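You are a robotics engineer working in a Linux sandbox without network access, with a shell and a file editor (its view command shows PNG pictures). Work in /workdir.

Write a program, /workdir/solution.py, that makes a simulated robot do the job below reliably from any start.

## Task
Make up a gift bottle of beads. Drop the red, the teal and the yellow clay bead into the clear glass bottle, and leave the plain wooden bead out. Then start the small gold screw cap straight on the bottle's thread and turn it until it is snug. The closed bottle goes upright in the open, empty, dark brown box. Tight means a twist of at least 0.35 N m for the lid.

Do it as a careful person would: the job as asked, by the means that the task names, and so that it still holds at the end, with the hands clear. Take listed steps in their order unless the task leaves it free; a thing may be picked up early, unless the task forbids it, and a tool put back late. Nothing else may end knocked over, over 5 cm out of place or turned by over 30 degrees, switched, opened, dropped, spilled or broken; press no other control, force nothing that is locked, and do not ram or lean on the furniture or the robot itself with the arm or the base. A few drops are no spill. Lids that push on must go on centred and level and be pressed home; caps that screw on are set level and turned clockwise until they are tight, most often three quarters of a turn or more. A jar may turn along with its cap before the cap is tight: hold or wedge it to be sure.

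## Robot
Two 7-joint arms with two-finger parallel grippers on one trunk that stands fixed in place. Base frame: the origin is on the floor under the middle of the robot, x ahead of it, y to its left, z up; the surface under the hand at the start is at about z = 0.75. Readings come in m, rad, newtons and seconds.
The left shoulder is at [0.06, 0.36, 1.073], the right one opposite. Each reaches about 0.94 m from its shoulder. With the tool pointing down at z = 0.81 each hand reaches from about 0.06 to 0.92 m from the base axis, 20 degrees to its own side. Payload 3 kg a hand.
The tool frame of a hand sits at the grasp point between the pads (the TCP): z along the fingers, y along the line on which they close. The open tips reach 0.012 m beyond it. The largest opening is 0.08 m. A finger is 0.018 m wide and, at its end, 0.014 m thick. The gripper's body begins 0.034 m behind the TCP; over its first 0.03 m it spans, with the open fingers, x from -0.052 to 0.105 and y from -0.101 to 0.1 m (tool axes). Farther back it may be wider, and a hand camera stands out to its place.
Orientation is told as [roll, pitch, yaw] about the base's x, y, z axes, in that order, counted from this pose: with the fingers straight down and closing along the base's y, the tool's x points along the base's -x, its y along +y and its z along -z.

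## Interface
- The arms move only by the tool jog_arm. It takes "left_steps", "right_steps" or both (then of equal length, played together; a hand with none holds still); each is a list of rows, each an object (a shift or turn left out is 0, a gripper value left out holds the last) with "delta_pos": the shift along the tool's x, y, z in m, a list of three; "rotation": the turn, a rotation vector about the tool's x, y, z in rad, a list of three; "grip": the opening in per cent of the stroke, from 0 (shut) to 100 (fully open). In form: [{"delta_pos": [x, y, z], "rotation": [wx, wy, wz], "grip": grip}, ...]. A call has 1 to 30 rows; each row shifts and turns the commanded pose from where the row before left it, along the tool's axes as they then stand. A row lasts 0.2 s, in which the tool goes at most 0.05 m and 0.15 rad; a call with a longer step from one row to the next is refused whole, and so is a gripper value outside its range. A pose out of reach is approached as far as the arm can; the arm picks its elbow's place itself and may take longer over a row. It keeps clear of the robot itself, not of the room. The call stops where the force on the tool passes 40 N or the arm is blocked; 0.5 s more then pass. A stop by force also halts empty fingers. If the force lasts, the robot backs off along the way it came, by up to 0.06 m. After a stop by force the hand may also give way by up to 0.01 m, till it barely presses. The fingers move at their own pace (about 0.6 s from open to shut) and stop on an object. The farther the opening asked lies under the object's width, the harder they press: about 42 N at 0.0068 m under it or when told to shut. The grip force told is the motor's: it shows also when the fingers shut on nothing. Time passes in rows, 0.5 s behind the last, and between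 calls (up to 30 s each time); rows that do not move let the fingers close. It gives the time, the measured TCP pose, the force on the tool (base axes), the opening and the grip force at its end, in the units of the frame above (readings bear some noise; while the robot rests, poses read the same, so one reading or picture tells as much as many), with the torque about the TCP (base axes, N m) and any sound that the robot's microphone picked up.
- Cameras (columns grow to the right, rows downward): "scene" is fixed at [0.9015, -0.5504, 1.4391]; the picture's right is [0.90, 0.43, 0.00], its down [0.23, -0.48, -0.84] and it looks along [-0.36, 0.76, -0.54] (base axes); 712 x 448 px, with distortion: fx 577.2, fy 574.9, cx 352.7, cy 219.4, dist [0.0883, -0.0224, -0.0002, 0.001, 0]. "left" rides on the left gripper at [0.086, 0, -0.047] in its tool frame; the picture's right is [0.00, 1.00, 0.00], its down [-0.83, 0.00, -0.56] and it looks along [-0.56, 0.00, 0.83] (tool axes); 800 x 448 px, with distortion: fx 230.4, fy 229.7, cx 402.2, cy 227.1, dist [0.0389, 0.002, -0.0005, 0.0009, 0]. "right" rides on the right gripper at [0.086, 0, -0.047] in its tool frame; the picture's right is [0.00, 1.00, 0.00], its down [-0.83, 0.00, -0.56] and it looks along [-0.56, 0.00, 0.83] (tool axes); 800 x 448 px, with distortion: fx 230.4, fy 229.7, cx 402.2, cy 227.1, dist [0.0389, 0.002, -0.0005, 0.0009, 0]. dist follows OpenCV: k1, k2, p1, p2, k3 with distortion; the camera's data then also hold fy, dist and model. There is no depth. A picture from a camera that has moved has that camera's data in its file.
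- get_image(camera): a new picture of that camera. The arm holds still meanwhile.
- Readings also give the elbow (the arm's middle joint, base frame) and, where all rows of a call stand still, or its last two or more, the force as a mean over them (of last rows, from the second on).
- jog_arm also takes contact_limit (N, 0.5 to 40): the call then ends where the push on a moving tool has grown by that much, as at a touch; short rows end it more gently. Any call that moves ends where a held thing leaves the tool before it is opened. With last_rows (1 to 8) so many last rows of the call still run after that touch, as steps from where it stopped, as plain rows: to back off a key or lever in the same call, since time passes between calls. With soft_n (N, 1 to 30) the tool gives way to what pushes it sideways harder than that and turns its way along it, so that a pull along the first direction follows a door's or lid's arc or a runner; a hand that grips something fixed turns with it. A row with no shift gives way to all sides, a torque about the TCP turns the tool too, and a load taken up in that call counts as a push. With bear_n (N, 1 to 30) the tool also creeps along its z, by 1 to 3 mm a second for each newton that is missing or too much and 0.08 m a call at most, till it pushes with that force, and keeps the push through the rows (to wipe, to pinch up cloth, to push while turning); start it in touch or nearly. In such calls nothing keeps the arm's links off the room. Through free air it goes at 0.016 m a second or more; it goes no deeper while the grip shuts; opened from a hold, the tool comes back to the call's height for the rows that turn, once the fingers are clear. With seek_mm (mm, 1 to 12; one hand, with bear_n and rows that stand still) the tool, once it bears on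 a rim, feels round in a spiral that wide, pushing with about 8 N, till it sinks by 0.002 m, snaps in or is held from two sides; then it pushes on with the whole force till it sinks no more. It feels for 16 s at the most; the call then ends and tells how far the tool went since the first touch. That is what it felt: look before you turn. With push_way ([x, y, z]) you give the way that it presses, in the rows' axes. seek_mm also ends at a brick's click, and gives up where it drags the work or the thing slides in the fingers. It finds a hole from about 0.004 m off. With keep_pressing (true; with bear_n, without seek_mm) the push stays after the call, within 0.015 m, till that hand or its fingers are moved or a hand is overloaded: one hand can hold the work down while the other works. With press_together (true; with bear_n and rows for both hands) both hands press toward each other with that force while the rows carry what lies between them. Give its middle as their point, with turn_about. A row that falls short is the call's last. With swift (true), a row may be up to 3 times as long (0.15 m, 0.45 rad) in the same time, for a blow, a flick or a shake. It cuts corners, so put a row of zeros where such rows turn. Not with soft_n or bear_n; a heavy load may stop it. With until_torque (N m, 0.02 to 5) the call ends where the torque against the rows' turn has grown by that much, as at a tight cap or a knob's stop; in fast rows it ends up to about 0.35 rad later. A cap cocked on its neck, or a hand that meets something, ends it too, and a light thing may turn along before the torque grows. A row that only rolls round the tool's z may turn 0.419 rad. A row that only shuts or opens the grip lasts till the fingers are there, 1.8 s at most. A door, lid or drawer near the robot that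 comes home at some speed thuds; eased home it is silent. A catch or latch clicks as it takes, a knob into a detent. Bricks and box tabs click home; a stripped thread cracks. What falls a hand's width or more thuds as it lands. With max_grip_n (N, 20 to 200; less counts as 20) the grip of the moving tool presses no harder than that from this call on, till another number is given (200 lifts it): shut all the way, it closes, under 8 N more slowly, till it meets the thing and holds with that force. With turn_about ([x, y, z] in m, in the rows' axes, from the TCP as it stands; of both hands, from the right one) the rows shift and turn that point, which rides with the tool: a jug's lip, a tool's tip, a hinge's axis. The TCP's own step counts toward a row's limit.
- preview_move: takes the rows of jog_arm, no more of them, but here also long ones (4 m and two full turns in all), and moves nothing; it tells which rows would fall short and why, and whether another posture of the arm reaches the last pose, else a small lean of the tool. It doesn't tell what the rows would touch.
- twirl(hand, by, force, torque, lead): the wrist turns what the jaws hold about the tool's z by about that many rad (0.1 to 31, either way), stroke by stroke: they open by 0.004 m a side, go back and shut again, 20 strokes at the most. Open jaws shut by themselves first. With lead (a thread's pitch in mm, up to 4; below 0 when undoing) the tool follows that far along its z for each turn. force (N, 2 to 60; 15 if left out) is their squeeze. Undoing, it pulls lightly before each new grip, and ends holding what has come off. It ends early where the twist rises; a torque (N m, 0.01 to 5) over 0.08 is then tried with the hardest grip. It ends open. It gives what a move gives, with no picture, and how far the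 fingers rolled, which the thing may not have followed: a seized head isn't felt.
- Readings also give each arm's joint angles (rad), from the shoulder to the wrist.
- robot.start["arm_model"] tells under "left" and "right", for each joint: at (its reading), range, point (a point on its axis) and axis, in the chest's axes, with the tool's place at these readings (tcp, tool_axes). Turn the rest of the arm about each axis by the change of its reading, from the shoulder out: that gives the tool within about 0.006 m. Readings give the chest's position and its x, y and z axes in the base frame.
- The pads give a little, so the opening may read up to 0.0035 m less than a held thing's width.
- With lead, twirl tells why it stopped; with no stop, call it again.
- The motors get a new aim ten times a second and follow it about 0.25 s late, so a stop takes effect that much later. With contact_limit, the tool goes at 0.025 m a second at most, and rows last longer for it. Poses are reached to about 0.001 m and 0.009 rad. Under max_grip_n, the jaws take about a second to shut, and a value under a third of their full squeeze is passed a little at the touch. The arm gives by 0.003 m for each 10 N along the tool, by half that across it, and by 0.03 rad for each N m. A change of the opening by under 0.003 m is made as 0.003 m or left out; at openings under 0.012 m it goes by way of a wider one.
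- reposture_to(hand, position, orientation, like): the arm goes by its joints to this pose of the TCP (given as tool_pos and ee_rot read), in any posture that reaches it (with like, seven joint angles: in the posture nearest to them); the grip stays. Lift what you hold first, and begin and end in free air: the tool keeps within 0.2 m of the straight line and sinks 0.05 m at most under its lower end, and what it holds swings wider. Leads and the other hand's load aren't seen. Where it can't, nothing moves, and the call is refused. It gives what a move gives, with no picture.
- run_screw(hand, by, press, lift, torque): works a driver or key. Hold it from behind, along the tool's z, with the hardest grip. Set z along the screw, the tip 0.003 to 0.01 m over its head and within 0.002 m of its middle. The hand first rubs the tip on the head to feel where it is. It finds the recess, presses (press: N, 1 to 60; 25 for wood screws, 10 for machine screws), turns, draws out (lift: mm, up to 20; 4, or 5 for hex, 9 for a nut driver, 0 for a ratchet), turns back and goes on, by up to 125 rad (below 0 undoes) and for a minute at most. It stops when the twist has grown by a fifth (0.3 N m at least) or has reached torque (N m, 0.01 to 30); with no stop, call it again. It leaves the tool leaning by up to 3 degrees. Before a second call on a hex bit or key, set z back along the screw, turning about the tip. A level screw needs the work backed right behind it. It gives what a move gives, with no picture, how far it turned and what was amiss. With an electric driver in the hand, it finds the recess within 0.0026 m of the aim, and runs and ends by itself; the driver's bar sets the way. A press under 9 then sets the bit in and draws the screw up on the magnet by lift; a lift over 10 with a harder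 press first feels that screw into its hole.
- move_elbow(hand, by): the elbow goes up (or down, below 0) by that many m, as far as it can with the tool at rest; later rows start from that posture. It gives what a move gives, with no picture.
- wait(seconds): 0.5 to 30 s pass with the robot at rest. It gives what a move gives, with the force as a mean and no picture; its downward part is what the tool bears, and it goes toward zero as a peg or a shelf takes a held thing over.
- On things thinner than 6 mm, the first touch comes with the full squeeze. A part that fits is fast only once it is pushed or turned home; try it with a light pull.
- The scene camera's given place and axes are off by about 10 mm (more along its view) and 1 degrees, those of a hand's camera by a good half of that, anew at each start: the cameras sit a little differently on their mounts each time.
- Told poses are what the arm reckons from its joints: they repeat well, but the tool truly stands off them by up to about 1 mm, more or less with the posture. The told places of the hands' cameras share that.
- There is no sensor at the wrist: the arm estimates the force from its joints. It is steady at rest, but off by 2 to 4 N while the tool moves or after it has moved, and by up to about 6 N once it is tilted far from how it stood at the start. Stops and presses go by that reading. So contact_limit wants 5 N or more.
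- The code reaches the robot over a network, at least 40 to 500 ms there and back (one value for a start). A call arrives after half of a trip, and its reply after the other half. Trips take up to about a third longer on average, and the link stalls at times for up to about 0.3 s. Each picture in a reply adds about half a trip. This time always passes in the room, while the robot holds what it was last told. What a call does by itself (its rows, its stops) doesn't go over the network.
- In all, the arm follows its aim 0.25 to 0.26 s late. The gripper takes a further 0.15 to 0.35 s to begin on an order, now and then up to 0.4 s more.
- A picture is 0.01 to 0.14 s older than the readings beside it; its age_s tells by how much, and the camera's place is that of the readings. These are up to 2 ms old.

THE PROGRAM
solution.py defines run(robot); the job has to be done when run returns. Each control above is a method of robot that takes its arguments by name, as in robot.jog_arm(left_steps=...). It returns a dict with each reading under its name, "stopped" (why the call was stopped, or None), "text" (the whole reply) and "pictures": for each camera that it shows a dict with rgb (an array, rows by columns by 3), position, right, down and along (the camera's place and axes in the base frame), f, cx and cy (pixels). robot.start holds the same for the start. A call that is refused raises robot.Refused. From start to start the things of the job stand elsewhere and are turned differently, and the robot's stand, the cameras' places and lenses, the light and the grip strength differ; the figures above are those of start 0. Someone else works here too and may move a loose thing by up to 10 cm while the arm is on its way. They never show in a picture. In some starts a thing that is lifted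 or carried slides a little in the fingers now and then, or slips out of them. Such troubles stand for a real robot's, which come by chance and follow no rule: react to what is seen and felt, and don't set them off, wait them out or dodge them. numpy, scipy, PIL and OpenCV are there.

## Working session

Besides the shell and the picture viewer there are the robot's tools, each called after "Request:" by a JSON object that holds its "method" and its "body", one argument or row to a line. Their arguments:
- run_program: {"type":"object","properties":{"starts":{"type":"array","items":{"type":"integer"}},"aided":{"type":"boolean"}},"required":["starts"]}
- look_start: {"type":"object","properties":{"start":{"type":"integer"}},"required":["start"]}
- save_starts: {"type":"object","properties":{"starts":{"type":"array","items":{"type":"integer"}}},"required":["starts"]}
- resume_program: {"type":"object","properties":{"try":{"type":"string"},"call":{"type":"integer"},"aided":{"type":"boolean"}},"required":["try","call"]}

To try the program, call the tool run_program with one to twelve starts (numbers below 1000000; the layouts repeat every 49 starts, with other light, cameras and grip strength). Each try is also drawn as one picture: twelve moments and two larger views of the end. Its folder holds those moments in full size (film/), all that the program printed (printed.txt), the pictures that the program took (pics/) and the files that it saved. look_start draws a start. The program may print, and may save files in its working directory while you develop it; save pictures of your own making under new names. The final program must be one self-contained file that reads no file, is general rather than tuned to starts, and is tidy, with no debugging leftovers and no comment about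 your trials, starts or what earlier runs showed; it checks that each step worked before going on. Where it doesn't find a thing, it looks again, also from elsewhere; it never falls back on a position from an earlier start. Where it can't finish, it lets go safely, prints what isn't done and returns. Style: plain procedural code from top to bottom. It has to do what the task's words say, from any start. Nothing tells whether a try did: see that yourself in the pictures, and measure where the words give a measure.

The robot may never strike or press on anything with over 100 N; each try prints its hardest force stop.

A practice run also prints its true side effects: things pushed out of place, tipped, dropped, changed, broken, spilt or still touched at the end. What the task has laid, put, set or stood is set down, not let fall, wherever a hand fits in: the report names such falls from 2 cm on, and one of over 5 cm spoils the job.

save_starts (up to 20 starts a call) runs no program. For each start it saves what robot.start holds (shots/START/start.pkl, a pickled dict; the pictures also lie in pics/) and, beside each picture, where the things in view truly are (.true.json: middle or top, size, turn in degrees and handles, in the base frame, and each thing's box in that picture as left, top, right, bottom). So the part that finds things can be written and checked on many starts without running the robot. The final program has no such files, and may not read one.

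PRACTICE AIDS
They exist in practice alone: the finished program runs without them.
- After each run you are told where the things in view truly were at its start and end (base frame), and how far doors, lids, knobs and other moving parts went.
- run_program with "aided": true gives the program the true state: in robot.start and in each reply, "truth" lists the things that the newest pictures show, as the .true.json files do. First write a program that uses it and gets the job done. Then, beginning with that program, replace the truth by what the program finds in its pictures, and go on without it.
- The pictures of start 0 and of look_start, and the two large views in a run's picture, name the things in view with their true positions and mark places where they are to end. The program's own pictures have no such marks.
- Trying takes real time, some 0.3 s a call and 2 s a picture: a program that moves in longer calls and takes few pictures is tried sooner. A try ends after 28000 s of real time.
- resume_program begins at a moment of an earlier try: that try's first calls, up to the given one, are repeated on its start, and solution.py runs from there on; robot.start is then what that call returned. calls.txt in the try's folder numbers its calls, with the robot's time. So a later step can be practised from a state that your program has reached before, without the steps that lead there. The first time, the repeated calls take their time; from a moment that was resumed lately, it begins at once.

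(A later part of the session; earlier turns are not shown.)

Request:
{"method": "run_program", "body": {
  "starts": [0,2,4,5],
  "aided": true
}}

```text
start 0: the program ran to its end; ended at 56 s after 34 calls; force stops 0; side effects: none; picture: runs/013_start0/film.png
truly, at the start (base frame, m): clay bead middle [0.732, 0.126, 0.758], turned -141.0 degrees; gift bottle middle [0.837, 0.016, 0.814], turned 98.0 degrees; clay bead middle [0.616, -0.017, 0.758], turned -131.0 degrees; clay bead middle [0.659, -0.024, 0.758], turned -32.0 degrees; kraft gift box inside top [0.619, 0.176, 0.752], turned 91.0 degrees; wood bead middle [0.59, -0.33, 0.758], turned 0.0 degrees; badge back middle [0.82, -0.16, 0.753], turned -90.0 degrees
truly, at the end (base frame, m): clay bead middle [0.732, 0.126, 0.758], turned -141.0 degrees; gift bottle middle [0.837, 0.016, 0.814], turned 98.0 degrees; clay bead middle [0.616, -0.017, 0.758], turned -131.0 degrees; clay bead middle [0.659, -0.024, 0.758], turned -32.0 degrees; kraft gift box inside top [0.619, 0.176, 0.752], turned 91.0 degrees; wood bead middle [0.59, -0.33, 0.758], turned 0.0 degrees; kraft gift box middle [0.619, 0.176, 0.765], turned 91.0 degrees
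truly, parts that move: glue gun base power switch turns from -7 (shut) to 7 (open) degrees: -7 at the start, -7 to -7 on the way, -7 at the end; glue gun trigger slides from 0 (shut) to 14 (open) mm: -0 at the start, -0 to -0 on the way, -0 at the end
0.32 1.06 0.   0.  ] err [ 0.7 -1.2  0.1] [ 0.002  0.002 -0.   ] [0.077, -0.119, 0.005, 2.238, -0.002, 1.026, 0.082] None []
left [0.6  0.22 0.98 0.9  0.  ] err [ 0.  -0.9  0.7] [0.003 0.002 0.001] [0.164, 0.14, 0.094, 2.14, -0.021, 0.867, 1.171] None []
left [ 0.62  0.1   0.98 -0.9   0.  ] err [-0.2 -0.4  0.5] [-0.002 -0.001 -0.004] [0.138, 0.314, 0.319, 1.911, -0.119, 0.934, -0.391] None []
left [0.6  0.   1.06 0.   0.  ] err [ 0.2 -0.   0.1] [ 0.003 -0.002  0.001] [0.36, 0.326, 0.264, 1.67, -0.096, 1.157, 0.651] None []
left [0.45 0.4  1.1  0.   0.  ] err [-0.3 -0.1 -0.3] [-0.    -0.002 -0.002] [0.017, -0.508, -0.108, 2.499, -0.058, 1.147, -0.056] None []
right [ 0.56 -0.32  1.06  0.    0.  ] err [-0.1 -1.5  0.6] [0. 0. 0.] [0.079, -0.126, -0.002, 2.244, 0.0, 1.023, 0.077] None []
right [ 0.6  -0.22  0.98 -0.9   0.  ] err [-0.3 -0.6  0.2] [ 0.    -0.004 -0.002] [0.164, 0.134, 0.091, 2.149, -0.016, 0.855, 1.168] None []
right [ 0.62 -0.1   0.98  0.9   0.  ] err [ 0.5 -1.  -0.2] [-0.001  0.003 -0.   ] [0.141, 0.318, 0.314, 1.906, -0.12, 0.941, -0.387] None []
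right [0.6  0.   1.06 0.   0.  ] err [ 0.4 -1.  -0.6] [-0.004 -0.002 -0.005] [0.358, 0.325, 0.262, 1.676, -0.094, 1.154, 0.651] None []
right [ 0.45 -0.4   1.1   0.    0.  ] err [ 0.9 -0.4 -0.5] [-0.004 -0.002 -0.004] [0.017, -0.504, -0.106, 2.498, -0.059, 1.145, -0.049] None []
left [ 0.704  0.136  0.93  -0.335  0.   ] err [ 0.5 -0.2 -0.4] [ 0.001 -0.003  0.003] [0.258, 0.555, 0.091, 1.655, -0.063, 0.934, 0.042] None []
left [ 0.81   0.028  0.93  -0.417  0.443] err [ 0.4 -0.  -1. ] [-0.001  0.004 -0.   ] [0.342, 0.829, 0.096, 1.342, -0.115, 0.534, 0.063] None []
left [ 0.591 -0.     0.93  -0.596  0.   ] err [ 0.3 -0.  -0.5] [0.    0.    0.001] [0.422, 0.447, 0.19, 1.84, -0.106, 0.866, 0.066] None []
left [ 0.634 -0.008  0.93  -0.57   0.   ] err [ 0.4  0.6 -1.5] [-0.001  0.003 -0.002] [0.421, 0.562, 0.175, 1.653, -0.112, 0.937, 0.063] None []
left [ 0.591  0.185  0.93  -0.318  0.   ] err [ 0.4  0.6 -0.9] [-0.006 -0.001 -0.002] [0.227, 0.222, 0.089, 2.178, -0.021, 0.738, 0.01] None []
left [ 0.643  0.064  0.93  -0.47   0.   ] err [ 0.5 -0.4 -1.2] [0.005 0.003 0.002] [0.342, 0.482, 0.143, 1.778, -0.089, 0.892, 0.059] None []
left [0.45 0.4  1.1  0.   0.  ] err [ 0.7 -0.4 -0.9] [ 0.003 -0.002  0.002] [0.016, -0.503, -0.103, 2.498, -0.059, 1.143, -0.049] None []
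right [ 0.45 -0.4   1.1   0.    0.  ] err [ 0.  -0.3 -0.7] [-0.002 -0.002 -0.004] [0.017, -0.506, -0.106, 2.501, -0.059, 1.143, -0.049] None []

start 2: the program ran to its end; ended at 62 s after 34 calls; force stops 0; side effects: none; picture: runs/013_start2/film.png
truly, at the start (base frame, m): clay bead middle [0.615, 0.094, 0.758], turned 103.0 degrees; gift bottle middle [0.667, -0.119, 0.814], turned 89.0 degrees; clay bead middle [0.612, -0.326, 0.758], turned -175.0 degrees; clay bead middle [0.778, -0.078, 0.758], turned 99.0 degrees; kraft gift box inside top [0.71, 0.248, 0.752], turned -62.0 degrees; kraft gift box middle [0.71, 0.248, 0.765], turned -62.0 degrees; lid middle [0.72, 0.0, 0.758], turned 0.0 degrees; wooden plaque middle [0.865, 0.115, 0.756], turned -90.0 degrees
truly, at the end (base frame, m): clay bead middle [0.615, 0.094, 0.758], turned 103.0 degrees; gift bottle middle [0.733, -0.144, 0.814], turned 90.0 degrees; clay bead middle [0.612, -0.326, 0.758], turned -175.0 degrees; clay bead middle [0.778, -0.078, 0.758], turned 99.0 degrees; kraft gift box inside top [0.71, 0.248, 0.752], turned -62.0 degrees; wood bead middle [0.64, -0.38, 0.758], turned 0.0 degrees
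0.   0.  ] err [ 0.4 -0.5 -0.2] [ 0.002  0.002 -0.   ] [0.126, -0.12, -0.044, 2.239, -0.007, 1.026, 0.086] None []
left [0.6  0.22 0.98 0.9  0.  ] err [ 0.3 -0.8 -0.1] [ 0.004 -0.    -0.001] [0.209, 0.138, 0.047, 2.143, -0.014, 0.86, 1.164] None []
left [ 0.62  0.1   0.98 -0.9   0.  ] err [-0.3 -0.2  0.2] [ 0.001  0.006 -0.001] [0.18, 0.312, 0.274, 1.908, -0.101, 0.941, -0.398] None []
left [0.6  0.   1.06 0.   0.  ] err [ 0.3  0.2 -0.3] [ 0.003 -0.002  0.009] [0.394, 0.325, 0.222, 1.672, -0.08, 1.155, 0.646] None []
left [0.45 0.4  1.1  0.   0.  ] err [ 0.2 -0.6 -0.5] [ 0.002 -0.002  0.003] [0.051, -0.508, -0.134, 2.498, -0.075, 1.147, -0.033] None []
right [ 0.56 -0.32  1.06  0.    0.  ] err [ 0.6  0.3 -0.5] [-0.002  0.002  0.002] [0.094, -0.122, -0.012, 2.243, -0.005, 1.023, 0.082] None []
right [ 0.6  -0.22  0.98 -0.9   0.  ] err [ 0.8  0.3 -0.1] [-0.005  0.003 -0.007] [0.18, 0.141, 0.077, 2.138, -0.019, 0.867, 1.176] None []
right [ 0.62 -0.1   0.98  0.9   0.  ] err [-0.1 -0.6  0.1] [-0.002  0.     0.001] [0.154, 0.314, 0.302, 1.909, -0.117, 0.935, -0.389] None []
right [0.6  0.   1.06 0.   0.  ] err [-0.2  0.2 -0.2] [-0.002 -0.006 -0.005] [0.37, 0.323, 0.25, 1.677, -0.091, 1.15, 0.651] None []
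right [ 0.45 -0.4   1.1   0.    0.  ] err [1.  1.  0.1] [-0.005  0.    -0.002] [0.03, -0.504, -0.113, 2.494, -0.065, 1.148, -0.042] None []
left [ 0.588  0.107  0.93  -0.447  0.   ] err [0.8 1.7 0.3] [-0.002 -0.004  0.006] [0.328, 0.288, 0.12, 2.077, -0.049, 0.773, 0.037] None []
left [ 0.68   0.253  0.93  -0.171  0.   ] err [ 0.5 -0.6 -0.4] [-0.002  0.     0.004] [0.168, 0.407, 0.003, 1.894, 0.002, 0.841, 0.003] None []
left [ 0.694  0.014  0.93  -0.499  0.   ] err [ 0.4  1.2 -0.6] [0.001 0.003 0.002] [0.401, 0.686, 0.126, 1.435, -0.091, 1.028, 0.049] None []
left [0.45 0.4  1.1  0.   0.  ] err [-0.1 -0.3 -0.4] [-0.003  0.002 -0.002] [0.079, -0.508, -0.162, 2.496, -0.084, 1.152, -0.031] None []
right [ 0.639 -0.13   0.93   0.378  0.   ] err [ 1.1 -1.7  0.4] [ 0.002  0.001 -0.003] [0.274, 0.389, 0.106, 1.922, -0.052, 0.834, 0.035] None []
right [ 0.582 -0.328  0.93   0.062  0.   ] err [0.7 0.2 0.3] [-0.005 -0.002 -0.001] [0.091, 0.133, -0.028, 2.302, -0.002, 0.705, 0.003] None []
right [ 0.75  -0.089  0.93   0.374  0.008] err [ 1.2 -1.5  0.2] [ 0.002 -0.004 -0.002] [0.3, 0.75, 0.099, 1.326, -0.077, 1.058, 0.037] None []
right [ 0.45 -0.4   1.1   0.    0.  ] err [-0.5 -0.3 -0.3] [ 0.    -0.002  0.004] [0.033, -0.51, -0.122, 2.499, -0.066, 1.147, -0.051] None []

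start 4: the program ran to its end; ended at 62 s after 34 calls; force stops 0; side effects: none; picture: runs/013_start4/film.png
truly, at the start (base frame, m): clay bead middle [0.617, 0.144, 0.758], turned 79.0 degrees; gift bottle middle [0.77, -0.153, 0.814], turned -154.0 degrees; clay bead middle [0.822, -0.328, 0.758], turned 127.0 degrees; clay bead middle [0.725, -0.288, 0.758], turned 80.0 degrees; kraft gift box inside top [0.649, 0.369, 0.752], turned 155.0 degrees; wood bead middle [0.64, -0.33, 0.758], turned 0.0 degrees
truly, at the end (base frame, m): clay bead middle [0.617, 0.144, 0.758], turned 79.0 degrees; gift bottle middle [0.77, -0.153, 0.814], turned -154.0 degrees; clay bead middle [0.822, -0.328, 0.758], turned 127.0 degrees; clay bead middle [0.725, -0.288, 0.758], turned 80.0 degrees; kraft gift box inside top [0.649, 0.369, 0.752], turned 155.0 degrees; wood bead middle [0.64, -0.33, 0.758], turned 0.0 degrees; kraft gift box middle [0.649, 0.369, 0.765], turned 155.0 degrees
truly, parts that move: roller embosser plate slides from 0 (shut) to 250 (open) mm: 0 at the start, 0 to 0 on the way, 0 at the end; roller embosser folder turns from 0 (shut) to 110 (open) degrees: -0 at the start, -0 to -0 on the way, -0 at the end
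.32 1.06 0.   0.  ] err [ 0.  -0.4  0.3] [ 0.003  0.005 -0.   ] [0.154, -0.12, -0.07, 2.236, -0.014, 1.031, 0.091] None []
left [0.6  0.22 0.98 0.9  0.  ] err [-0.1  0.1 -0.2] [0.007 0.004 0.   ] [0.234, 0.138, 0.021, 2.14, -0.012, 0.867, 1.164] None []
left [ 0.62  0.1   0.98 -0.9   0.  ] err [-0.3  0.8 -1.2] [ 0.006  0.007 -0.004] [0.201, 0.314, 0.251, 1.906, -0.098, 0.942, -0.407] None []
left [0.6  0.   1.06 0.   0.  ] err [ 0.   0.9 -0.9] [0.007 0.003 0.007] [0.412, 0.325, 0.201, 1.669, -0.073, 1.162, 0.641] None []
left [0.45 0.4  1.1  0.   0.  ] err [-0.2  0.6 -0.1] [0.002 0.005 0.002] [0.094, -0.508, -0.176, 2.492, -0.096, 1.157, -0.019] None []
right [ 0.56 -0.32  1.06  0.    0.  ] err [-0.2  0.2  0.1] [-0.002  0.002  0.   ] [0.075, -0.122, 0.005, 2.241, -0.002, 1.025, 0.08] None []
right [ 0.6  -0.22  0.98 -0.9   0.  ] err [0.  0.3 0.5] [-0.003  0.003 -0.006] [0.162, 0.138, 0.094, 2.14, -0.021, 0.866, 1.175] None []
right [ 0.62 -0.1   0.98  0.9   0.  ] err [-0.1  0.1  0. ] [0.    0.002 0.004] [0.138, 0.316, 0.319, 1.908, -0.12, 0.939, -0.391] None []
right [0.6  0.   1.06 0.   0.  ] err [-0.1  0.4 -0.1] [ 0.    -0.005  0.   ] [0.356, 0.323, 0.265, 1.677, -0.094, 1.148, 0.648] None []
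right [ 0.45 -0.4   1.1   0.    0.  ] err [ 0.4 -0.1 -0.7] [ 0.    -0.005  0.002] [0.016, -0.506, -0.105, 2.501, -0.056, 1.141, -0.056] None []
left [ 0.589  0.155  0.93  -0.37   0.   ] err [-0.7  1.1 -0.8] [ 0.002  0.    -0.002] [0.33, 0.244, 0.04, 2.145, -0.017, 0.757, 0.009] None []
left [0.619 0.369 0.93  0.015 0.   ] err [-0.8  1.3 -0.4] [ 0.002  0.    -0.001] [0.11, 0.223, -0.129, 2.176, 0.04, 0.744, -0.033] None []
left [ 0.693  0.063  0.93  -0.439  0.   ] err [-0.9  1.5 -1. ] [ 0.009  0.003 -0.001] [0.379, 0.609, 0.073, 1.564, -0.059, 0.979, 0.033] None []
left [0.45 0.4  1.1  0.   0.  ] err [-1.7  0.2 -0.4] [-0.001 -0.     0.004] [0.103, -0.517, -0.187, 2.501, -0.098, 1.152, -0.016] None []
right [ 0.741 -0.161  0.93   0.284  0.   ] err [ 0.6 -0.7 -0.9] [ 0.001 -0.002 -0.004] [0.229, 0.642, 0.068, 1.51, -0.047, 0.991, 0.03] None []
right [ 0.792 -0.329  0.93   0.042  0.   ] err [ 0.1 -0.7 -0.7] [0.004 0.002 0.005] [0.047, 0.723, -0.01, 1.368, 0.012, 1.052, -0.012] None []
right [ 0.695 -0.291  0.93   0.108  0.   ] err [-0.4 -0.6 -0.6] [ 0.001 -0.007  0.   ] [0.098, 0.426, 0.01, 1.864, -0.007, 0.845, 0.003] None []
right [ 0.45 -0.4   1.1   0.    0.  ] err [-0.3 -0.5 -1. ] [ 0.002 -0.002 -0.002] [-0.017, -0.504, -0.079, 2.499, -0.038, 1.143, -0.068] None []

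start 5: the program ran to its end; ended at 52 s after 34 calls; force stops 0; side effects: none; picture: runs/013_start5/film.png
truly, at the start (base frame, m): clay bead middle [0.79, 0.079, 0.758], turned 58.0 degrees; gift bottle middle [0.598, -0.095, 0.814], turned 85.0 degrees; clay bead middle [0.758, -0.192, 0.758], turned 157.0 degrees; clay bead middle [0.776, -0.331, 0.758], turned 26.0 degrees; kraft gift box inside top [0.584, 0.334, 0.752], turned -113.0 degrees; wood bead middle [0.59, -0.33, 0.758], turned 0.0 degrees; plain card middle [0.85, -0.27, 0.75], turned -90.0 degrees; badge back middle [0.82, -0.16, 0.753], turned -90.0 degrees; gift tag middle [0.83, -0.395, 0.751], turned -90.0 degrees; kraft gift box middle [0.584, 0.334, 0.765], turned -113.0 degrees; lid middle [0.67, 0.05, 0.758], turned 0.0 degrees
truly, at the end (base frame, m): clay bead middle [0.79, 0.079, 0.758], turned 58.0 degrees; gift bottle middle [0.554, -0.167, 0.814], turned 99.0 degrees; clay bead middle [0.758, -0.192, 0.758], turned 157.0 degrees; clay bead middle [0.776, -0.331, 0.758], turned 26.0 degrees; kraft gift box inside top [0.584, 0.334, 0.752], turned -113.0 degrees; kraft gift box middle [0.584, 0.334, 0.765], turned -113.0 degrees; wood bead middle [0.59, -0.33, 0.758], turned 0.0 degrees
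truly, parts that move: glue gun base power switch turns from -7 (shut) to 7 (open) degrees: -7 at the start, -7 to -7 on the way, -7 at the end; glue gun trigger slides from 0 (shut) to 14 (open) mm: -0 at the start, -0 to -0 on the way, -0 at the end; roller embosser plate slides from 0 (shut) to 250 (open) mm: 0 at the start, 0 to 0 on the way, 0 at the end; roller embosser folder turns from 0 (shut) to 110 (open) degrees: -0 at the start, -0 to -0 on the way, -0 at the end
0.56 0.32 1.06 0.   0.  ] err [0.1 0.1 0.5] [0.    0.002 0.   ] [0.157, -0.122, -0.073, 2.239, -0.01, 1.026, 0.089] None []
left [0.6  0.22 0.98 0.9  0.  ] err [-0.2 -0.4  0.6] [ 0.004 -0.003  0.006] [0.237, 0.134, 0.017, 2.145, -0.009, 0.86, 1.166] None []
left [ 0.62  0.1   0.98 -0.9   0.  ] err [0.4 0.1 0.8] [-0.003  0.004 -0.004] [0.202, 0.309, 0.248, 1.908, -0.087, 0.937, -0.412] None []
left [0.6  0.   1.06 0.   0.  ] err [-0.2  0.1  0.6] [ 0.003 -0.003  0.003] [0.415, 0.321, 0.197, 1.672, -0.073, 1.155, 0.637] None []
left [0.45 0.4  1.1  0.   0.  ] err [ 0.6 -0.4  0.2] [ 0.002 -0.003 -0.001] [0.099, -0.511, -0.178, 2.496, -0.098, 1.148, -0.019] None []
right [ 0.56 -0.32  1.06  0.    0.  ] err [-0.1 -0.1 -0.2] [-0.002  0.002  0.   ] [0.054, -0.122, 0.026, 2.241, 0.002, 1.025, 0.079] None []
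right [ 0.6  -0.22  0.98 -0.9   0.  ] err [0.  0.1 0. ] [-0.002  0.002  0.   ] [0.141, 0.14, 0.115, 2.142, -0.023, 0.866, 1.171] None []
right [ 0.62 -0.1   0.98  0.9   0.  ] err [-0.2 -0.1 -0.4] [-0.002  0.002  0.004] [0.122, 0.319, 0.337, 1.908, -0.131, 0.941, -0.382] None []
right [0.6  0.   1.06 0.   0.  ] err [ 0.  -0.7 -0.7] [-0.002 -0.004 -0.005] [0.342, 0.325, 0.281, 1.679, -0.101, 1.15, 0.654] None []
right [ 0.45 -0.4   1.1   0.    0.  ] err [ 1.2  0.3 -0.7] [ 0.    -0.003  0.   ] [0.002, -0.503, -0.093, 2.498, -0.049, 1.143, -0.059] None []
left [ 0.762  0.09   0.93  -0.367  0.068] err [0.7 2.5 1. ] [0.004 0.004 0.008] [0.344, 0.749, 0.03, 1.333, -0.026, 0.995, 0.017] None []
left [ 0.554  0.335  0.93  -0.05   0.   ] err [-0.2  0.2 -0.2] [0.002 0.002 0.005] [0.152, 0.059, -0.103, 2.402, 0.007, 0.682, -0.002] None []
left [ 0.643  0.064  0.93  -0.47   0.   ] err [0.4 2.1 0.2] [0.004 0.003 0.006] [0.38, 0.473, 0.098, 1.785, -0.061, 0.888, 0.042] None []
left [0.45 0.4  1.1  0.   0.  ] err [ 0.5 -0.8  0.7] [-0.002 -0.003 -0.   ] [0.098, -0.511, -0.178, 2.496, -0.094, 1.15, -0.019] None []
right [ 0.571 -0.108  0.93   0.458  0.   ] err [ 0.7 -1.2 -0.6] [ 0.001  0.003 -0.004] [0.279, 0.253, 0.18, 2.133, -0.063, 0.761, 0.044] None []
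right [ 0.729 -0.199  0.93   0.236  0.   ] err [-0.  -0.4 -0.3] [-0.003  0.003 -0.002] [0.175, 0.572, 0.073, 1.621, -0.051, 0.953, 0.031] None []
right [ 0.746 -0.332  0.93   0.04   0.   ] err [-0.5 -0.9  0.2] [-0.002  0.002  0.002] [0.038, 0.567, 0.002, 1.63, -0.003, 0.948, 0.0] None []
right [ 0.45 -0.4   1.1   0.    0.  ] err [-0.3  0.5 -0.3] [-0.    -0.007 -0.002] [-0.038, -0.51, -0.056, 2.503, -0.03, 1.14, -0.073] None []
```

```bash
cd /workdir; ls; ls dev runs; cat dev/collect.py; cat dev/cam.py; nproc; free -g
```

```text
dev
pics
runs
shots
solution.py
start0
dev:
cam.py
collect.py
e1.py
e2.py
e3.py
e4.py
e5.py
e6.py
e7.py
e8.py
kin.py
lib0.py
list.py
m.png
m1.png
mont.py
mp.py

runs:
003_start3
004_start3
005_start3
006_start3
007_start3
008_start3
009_start3
010_start3
011_start3
012_start3
013_start0
013_start2
013_start4
013_start5
import numpy as np, cv2, pickle
from scipy.spatial.transform import Rotation as Rot
R0=np.diag([-1.,1,-1]); SIDE={'left':1,'right':-1}
S={}; AIM={}; LOG=[]
def axes(yaw,lean): return Rot.from_euler('yz',[-lean,yaw]).as_matrix()@R0
def move(robot,h,goal,grip=None):
    a=AIM[h]; b=np.array(goal,float); d=b-a
    n=int(np.ceil(max(np.linalg.norm(d[:3])/0.04,np.hypot(d[3],d[4])/0.14,1)))
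    rows=[]
    for i in range(n):
        Ra=axes(*(a+d*i/n)[3:]); Rb=axes(*(a+d*(i+1)/n)[3:])
        rows.append({'delta_pos':(Ra.T@d[:3]/n).tolist(),'rotation':Rot.from_matrix(Ra.T@Rb).as_rotvec().tolist()})
        if grip is not None: rows[-1]['grip']=grip
    for i in range(0,n,30):
        r=robot.jog_arm(**{h+'_steps':rows[i:i+30]}); S.update(r)
    AIM[h]=b
    e=np.array(r[h+'_tool_pos'])-b[:3]; R=Rot.from_euler('xyz',r[h+'_ee_rot']).as_matrix()@R0
    print(h,b.round(3),'err',(e*1e3).round(1),Rot.from_matrix(R@axes(*b[3:]).T).as_rotvec().round(3),r[h+'_joint angles'],r['stopped'],[k for k in r if 'reach' in k])
def snap(robot,h,tag):
    r=robot.get_image(camera=h)
    LOG.append(dict(tag=tag,hand=h,cam=r['pictures'][h],truth=r['truth'],pos=S[h+'_tool_pos'],rot=S[h+'_ee_rot'],gap=S[h+'_finger_gap']))
def park(robot,h): move(robot,h,[0.45,0.4*SIDE[h],1.1,0,0],100)
def run(robot):
    S.update(robot.start)
    for h in SIDE: AIM[h]=np.r_[S[h+'_tool_pos'],0,0]
    for h in SIDE: park(robot,h)
    for h,s in SIDE.items():
        for g in ([0.56,0.32*s,1.06,0,0],[0.60,0.22*s,0.98,0.9*s,0],[0.62,0.10*s,0.98,-0.9*s,0],[0.60,0.0,1.06,0,0]):
            move(robot,h,g); snap(robot,h,'survey')
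        park(robot,h)
    th={}
    for l in LOG:
        for t in l['truth']:
            if t['name'] in('clay bead','lid','gift bottle','kraft gift box'): th[(t['name'],tuple(t['centre']))]=t
    for h,s in SIDE.items():
        for (n,c),t in th.items():
            if (c[1]>-0.05)!=(s>0): continue
            d=np.array(c[:2])-[0.06,0.36*s]; lean=float(np.clip((np.linalg.norm(d)-0.77)/0.18,0,0.5)); yaw=np.arctan2(d[1],d[0])
            move(robot,h,[*(np.array(c[:2])-0.03*d/np.linalg.norm(d)),0.93,yaw,lean]); snap(robot,h,n)
        park(robot,h)
    pickle.dump(LOG,open('log.pkl','wb'))
import numpy as np,cv2
def project(c,P):
    d=np.asarray(P,float)-c['position']
    z=d@c['along']; zz=np.maximum(z,1e-3)
    x=d@c['right']/zz; y=d@c['down']/zz
    k1,k2,p1,p2,k3=c['dist']; r2=x*x+y*y; g=1+r2*(k1+r2*(k2+r2*k3))
    u=(x*g+2*p1*x*y+p2*(r2+2*x*x))*c['f']+c['cx']; v=(y*g+p1*(r2+2*y*y)+2*p2*x*y)*c['fy']+c['cy']
    bad=(z<0.01)|(r2>4.5)
    return np.where(bad,-99,u),np.where(bad,-99,v)
def ortho(c,z,x0,x1,y0,y1,res):
    X,Y=np.meshgrid(np.arange(x0,x1,res),np.arange(y0,y1,res),indexing='ij')
    u,v=project(c,np.dstack([X,Y,X*0+z]))
    return cv2.remap(c['rgb'],u.astype('f4'),v.astype('f4'),cv2.INTER_LINEAR)
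2
               total        used        free      shared  buff/cache   available
Mem:               3           0           3           0           0           3
Swap:              0           0           0
```

```bash
cd /workdir; cat > dev/when.py <<'E'
import pickle,sys,numpy as np,glob
for f in sys.argv[1:]:
    L=pickle.load(open(f,'rb')); print(f)
    for i,l in enumerate(L):
        print(i,l['tag'],l['hand'],np.round(l['pos'],2),[ (t['name'][:6],np.round(t['centre'][:2],3).tolist()) for t in l['truth'] if t['name'] in('gift bottle','lid','kraft gift box')])
E
python dev/when.py runs/013_start2/log.pkl runs/013_start5/log.pkl; python -c "
import pickle;L=pickle.load(open('runs/013_start2/log.pkl','rb'));print(L[0]['truth'])"; cat runs/013_start2/calls.txt | cut -c1-100 | head -50
```

```text
runs/013_start2/log.pkl
0 survey left [0.56 0.32 1.06] [('gift b', [0.667, -0.119]), ('kraft ', [0.71, 0.248])]
1 survey left [0.6  0.22 0.98] [('gift b', [0.667, -0.119]), ('kraft ', [0.71, 0.248]), ('lid', [0.72, 0.0])]
2 survey left [0.62 0.1  0.98] [('gift b', [0.667, -0.119]), ('lid', [0.72, 0.0]), ('kraft ', [0.71, 0.248])]
3 survey left [0.6  0.   1.06] [('gift b', [0.667, -0.119]), ('lid', [0.72, 0.0]), ('kraft ', [0.71, 0.248])]
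4 survey right [ 0.56 -0.32  1.06] [('gift b', [0.667, -0.119])]
5 survey right [ 0.6  -0.22  0.98] [('gift b', [0.667, -0.119]), ('lid', [0.72, 0.0])]
6 survey right [ 0.62 -0.1   0.98] [('gift b', [0.667, -0.119]), ('lid', [0.72, 0.0]), ('kraft ', [0.71, 0.248])]
7 survey right [0.6  0.   1.06] [('gift b', [0.667, -0.119]), ('lid', [0.72, 0.0]), ('kraft ', [0.71, 0.248])]
8 clay bead left [0.59 0.11 0.93] [('gift b', [0.667, -0.119]), ('lid', [0.72, 0.0]), ('kraft ', [0.71, 0.248])]
9 kraft gift box left [0.68 0.25 0.93] [('gift b', [0.667, -0.119]), ('kraft ', [0.71, 0.248]), ('lid', [0.72, 0.0])]
10 lid left [0.69 0.02 0.93] [('gift b', [0.667, -0.119]), ('lid', [0.72, 0.0]), ('kraft ', [0.71, 0.248])]
11 gift bottle right [ 0.64 -0.13  0.93] [('gift b', [0.733, -0.144]), ('lid', [0.72, 0.0])]
12 clay bead right [ 0.58 -0.33  0.93] [('gift b', [0.733, -0.144]), ('lid', [0.72, 0.0])]
13 clay bead right [ 0.75 -0.09  0.93] [('gift b', [0.733, -0.144]), ('lid', [0.72, 0.0])]
runs/013_start5/log.pkl
0 survey left [0.56 0.32 1.06] [('gift b', [0.598, -0.095]), ('kraft ', [0.584, 0.334]), ('lid', [0.67, 0.05])]
1 survey left [0.6  0.22 0.98] [('gift b', [0.598, -0.095]), ('kraft ', [0.584, 0.334]), ('lid', [0.67, 0.05])]
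2 survey left [0.62 0.1  0.98] [('gift b', [0.598, -0.095]), ('lid', [0.67, 0.05]), ('kraft ', [0.584, 0.334])]
3 survey left [0.6  0.   1.06] [('gift b', [0.598, -0.095]), ('lid', [0.67, 0.05])]
4 survey right [ 0.56 -0.32  1.06] [('gift b', [0.598, -0.095]), ('kraft ', [0.584, 0.334])]
5 survey right [ 0.6  -0.22  0.98] [('gift b', [0.598, -0.095]), ('lid', [0.67, 0.05]), ('kraft ', [0.584, 0.334])]
6 survey right [ 0.62 -0.1   0.98] [('gift b', [0.598, -0.095]), ('lid', [0.67, 0.05]), ('kraft ', [0.584, 0.334])]
7 survey right [ 0.6  -0.    1.06] [('gift b', [0.598, -0.095]), ('lid', [0.67, 0.05]), ('kraft ', [0.584, 0.334])]
8 clay bead left [0.76 0.09 0.93] [('gift b', [0.598, -0.095]), ('lid', [0.67, 0.05])]
9 kraft gift box left [0.55 0.34 0.93] [('gift b', [0.598, -0.095]), ('kraft ', [0.584, 0.334]), ('lid', [0.67, 0.05])]
10 lid left [0.64 0.07 0.93] [('gift b', [0.598, -0.095]), ('lid', [0.67, 0.05]), ('kraft ', [0.584, 0.334])]
11 gift bottle right [ 0.57 -0.11  0.93] [('gift b', [0.554, -0.167]), ('lid', [0.67, 0.05]), ('kraft ', [0.584, 0.334])]
12 clay bead right [ 0.73 -0.2   0.93] [('gift b', [0.554, -0.167]), ('lid', [0.67, 0.05])]
13 clay bead right [ 0.75 -0.33  0.93] [('gift b', [0.554, -0.167])]
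[{'name': 'clay bead', 'centre': [0.615, 0.094, 0.758], 'size': [0.021, 0.02, 0.016], 'yaw': 103.0, 'tilt': 0, 'foot_top_z': [0.75, 0.766]}, {'name': 'gift bottle', 'centre': [0.667, -0.119, 0.814], 'size': [0.066, 0.066, 0.128], 'yaw': 89.0, 'tilt': 0, 'foot_top_z': [0.75, 0.878]}, {'name': 'clay bead', 'centre': [0.612, -0.326, 0.758], 'size': [0.021, 0.02, 0.016], 'yaw': -175.0, 'tilt': 0, 'foot_top_z': [0.75, 0.766]}, {'name': 'clay bead', 'centre': [0.778, -0.078, 0.758], 'size': [0.021, 0.02, 0.016], 'yaw': 99.0, 'tilt': 0, 'foot_top_z': [0.75, 0.766]}, {'name': 'kraft gift box inside', 'top': [0.71, 0.248, 0.752], 'size': [0.094, 0.07], 'yaw': -62.0}, {'name': 'kraft gift box', 'centre': [0.71, 0.248, 0.765], 'size': [0.1, 0.075, 0.03], 'yaw': -62.0, 'tilt': 0, 'foot_top_z': [0.75, 0.78]}, {'name': 'wood bead', 'centre': [0.64, -0.38, 0.758], 'size': [0.018, 0.017, 0.016], 'yaw': 0.0, 'tilt': 0, 'foot_top_z': [0.75, 0.766]}, {'name': 'filled resin mould', 'centre': [0.87, 0.37, 0.758], 'size': [0.06, 0.045, 0.016], 'yaw': -90.0, 'tilt': 0, 'foot_top_z': [0.75, 0.766]}]
1 2.1 s jog_arm
2 3.9 s jog_arm
3 5.5 s jog_arm
4 5.8 s get_image
5 8.2 s jog_arm
6 8.5 s get_image
7 12.1 s jog_arm
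8 12.4 s get_image
9 14.8 s jog_arm
10 15.0 s get_image
11 18.9 s jog_arm
12 20.6 s jog_arm
13 20.9 s get_image
14 23.2 s jog_arm
15 23.5 s get_image
16 27.0 s jog_arm
17 27.3 s get_image
18 29.8 s jog_arm
19 30.1 s get_image
20 34.0 s jog_arm
21 37.5 s jog_arm
22 37.8 s get_image
23 40.5 s jog_arm
24 40.7 s get_image
25 43.6 s jog_arm
26 43.9 s get_image
27 48.2 s jog_arm
28 51.7 s jog_arm
29 52.0 s get_image
30 54.9 s jog_arm
31 55.2 s get_image
32 58.5 s jog_arm
33 58.8 s get_image
34 62.1 s jog_arm
```

```bash
cd /workdir; cat > dev/show.py <<'E'
import pickle,sys,numpy as np,cv2
L=pickle.load(open(sys.argv[1],'rb')); idx=[int(a) for a in sys.argv[2:]]
ims=[L[i]['cam']['rgb'] for i in idx]
if len(ims)%2: ims.append(ims[0]*0)
m=np.vstack([np.hstack(ims[i:i+2]) for i in range(0,len(ims),2)])
cv2.imwrite('dev/m.png',m[...,::-1])
E
python dev/show.py runs/013_start2/log.pkl 0 1 2 3 11 13
```

```text
(no output)
```

View /workdir/dev/m.png

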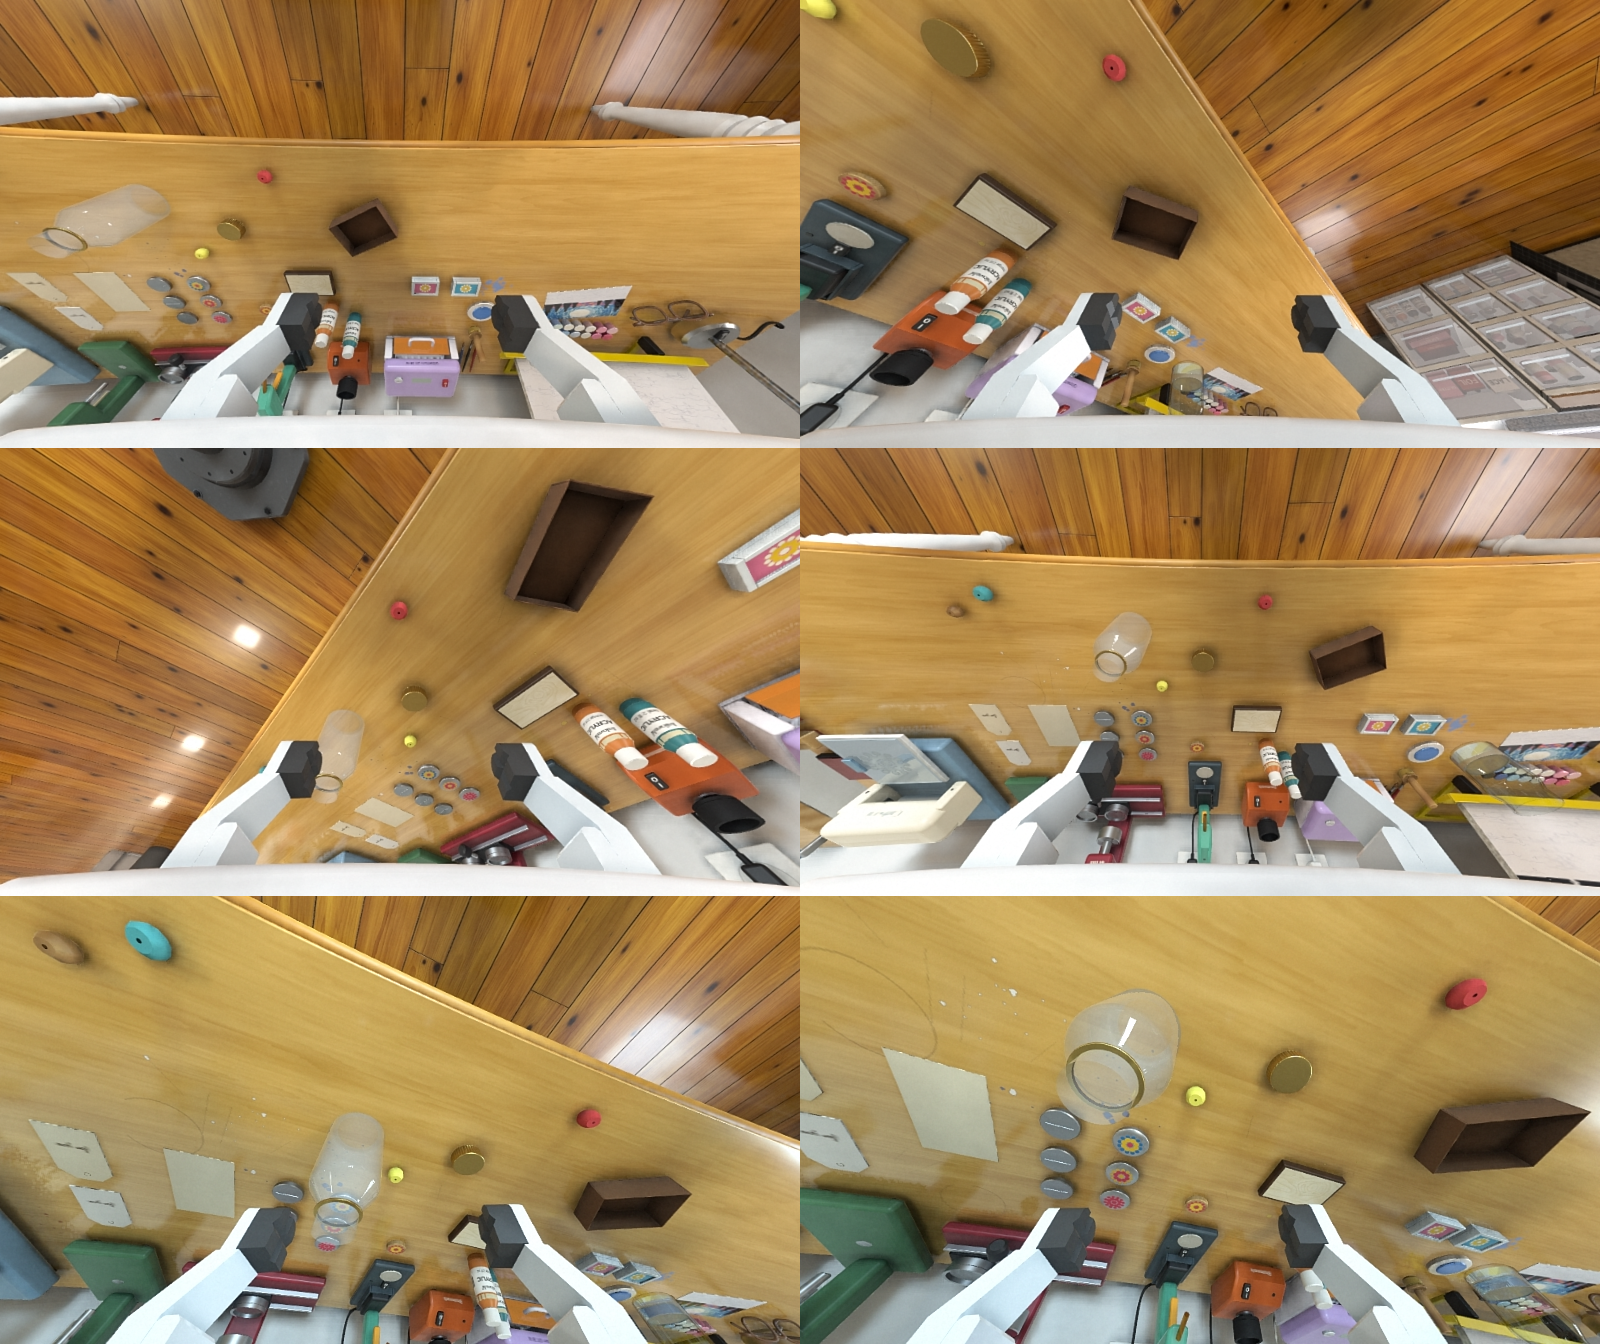

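```bash
cd /workdir; sed -i "s/^    print(h,b.round(3),'err'.*/    if r['stopped'] or np.abs(e).max()>0.004: print(h,b.round(3),'err',(e*1e3).round(1),r['stopped'])/" dev/collect.py; cp dev/collect.py solution.py
```

```text
(no output)
```

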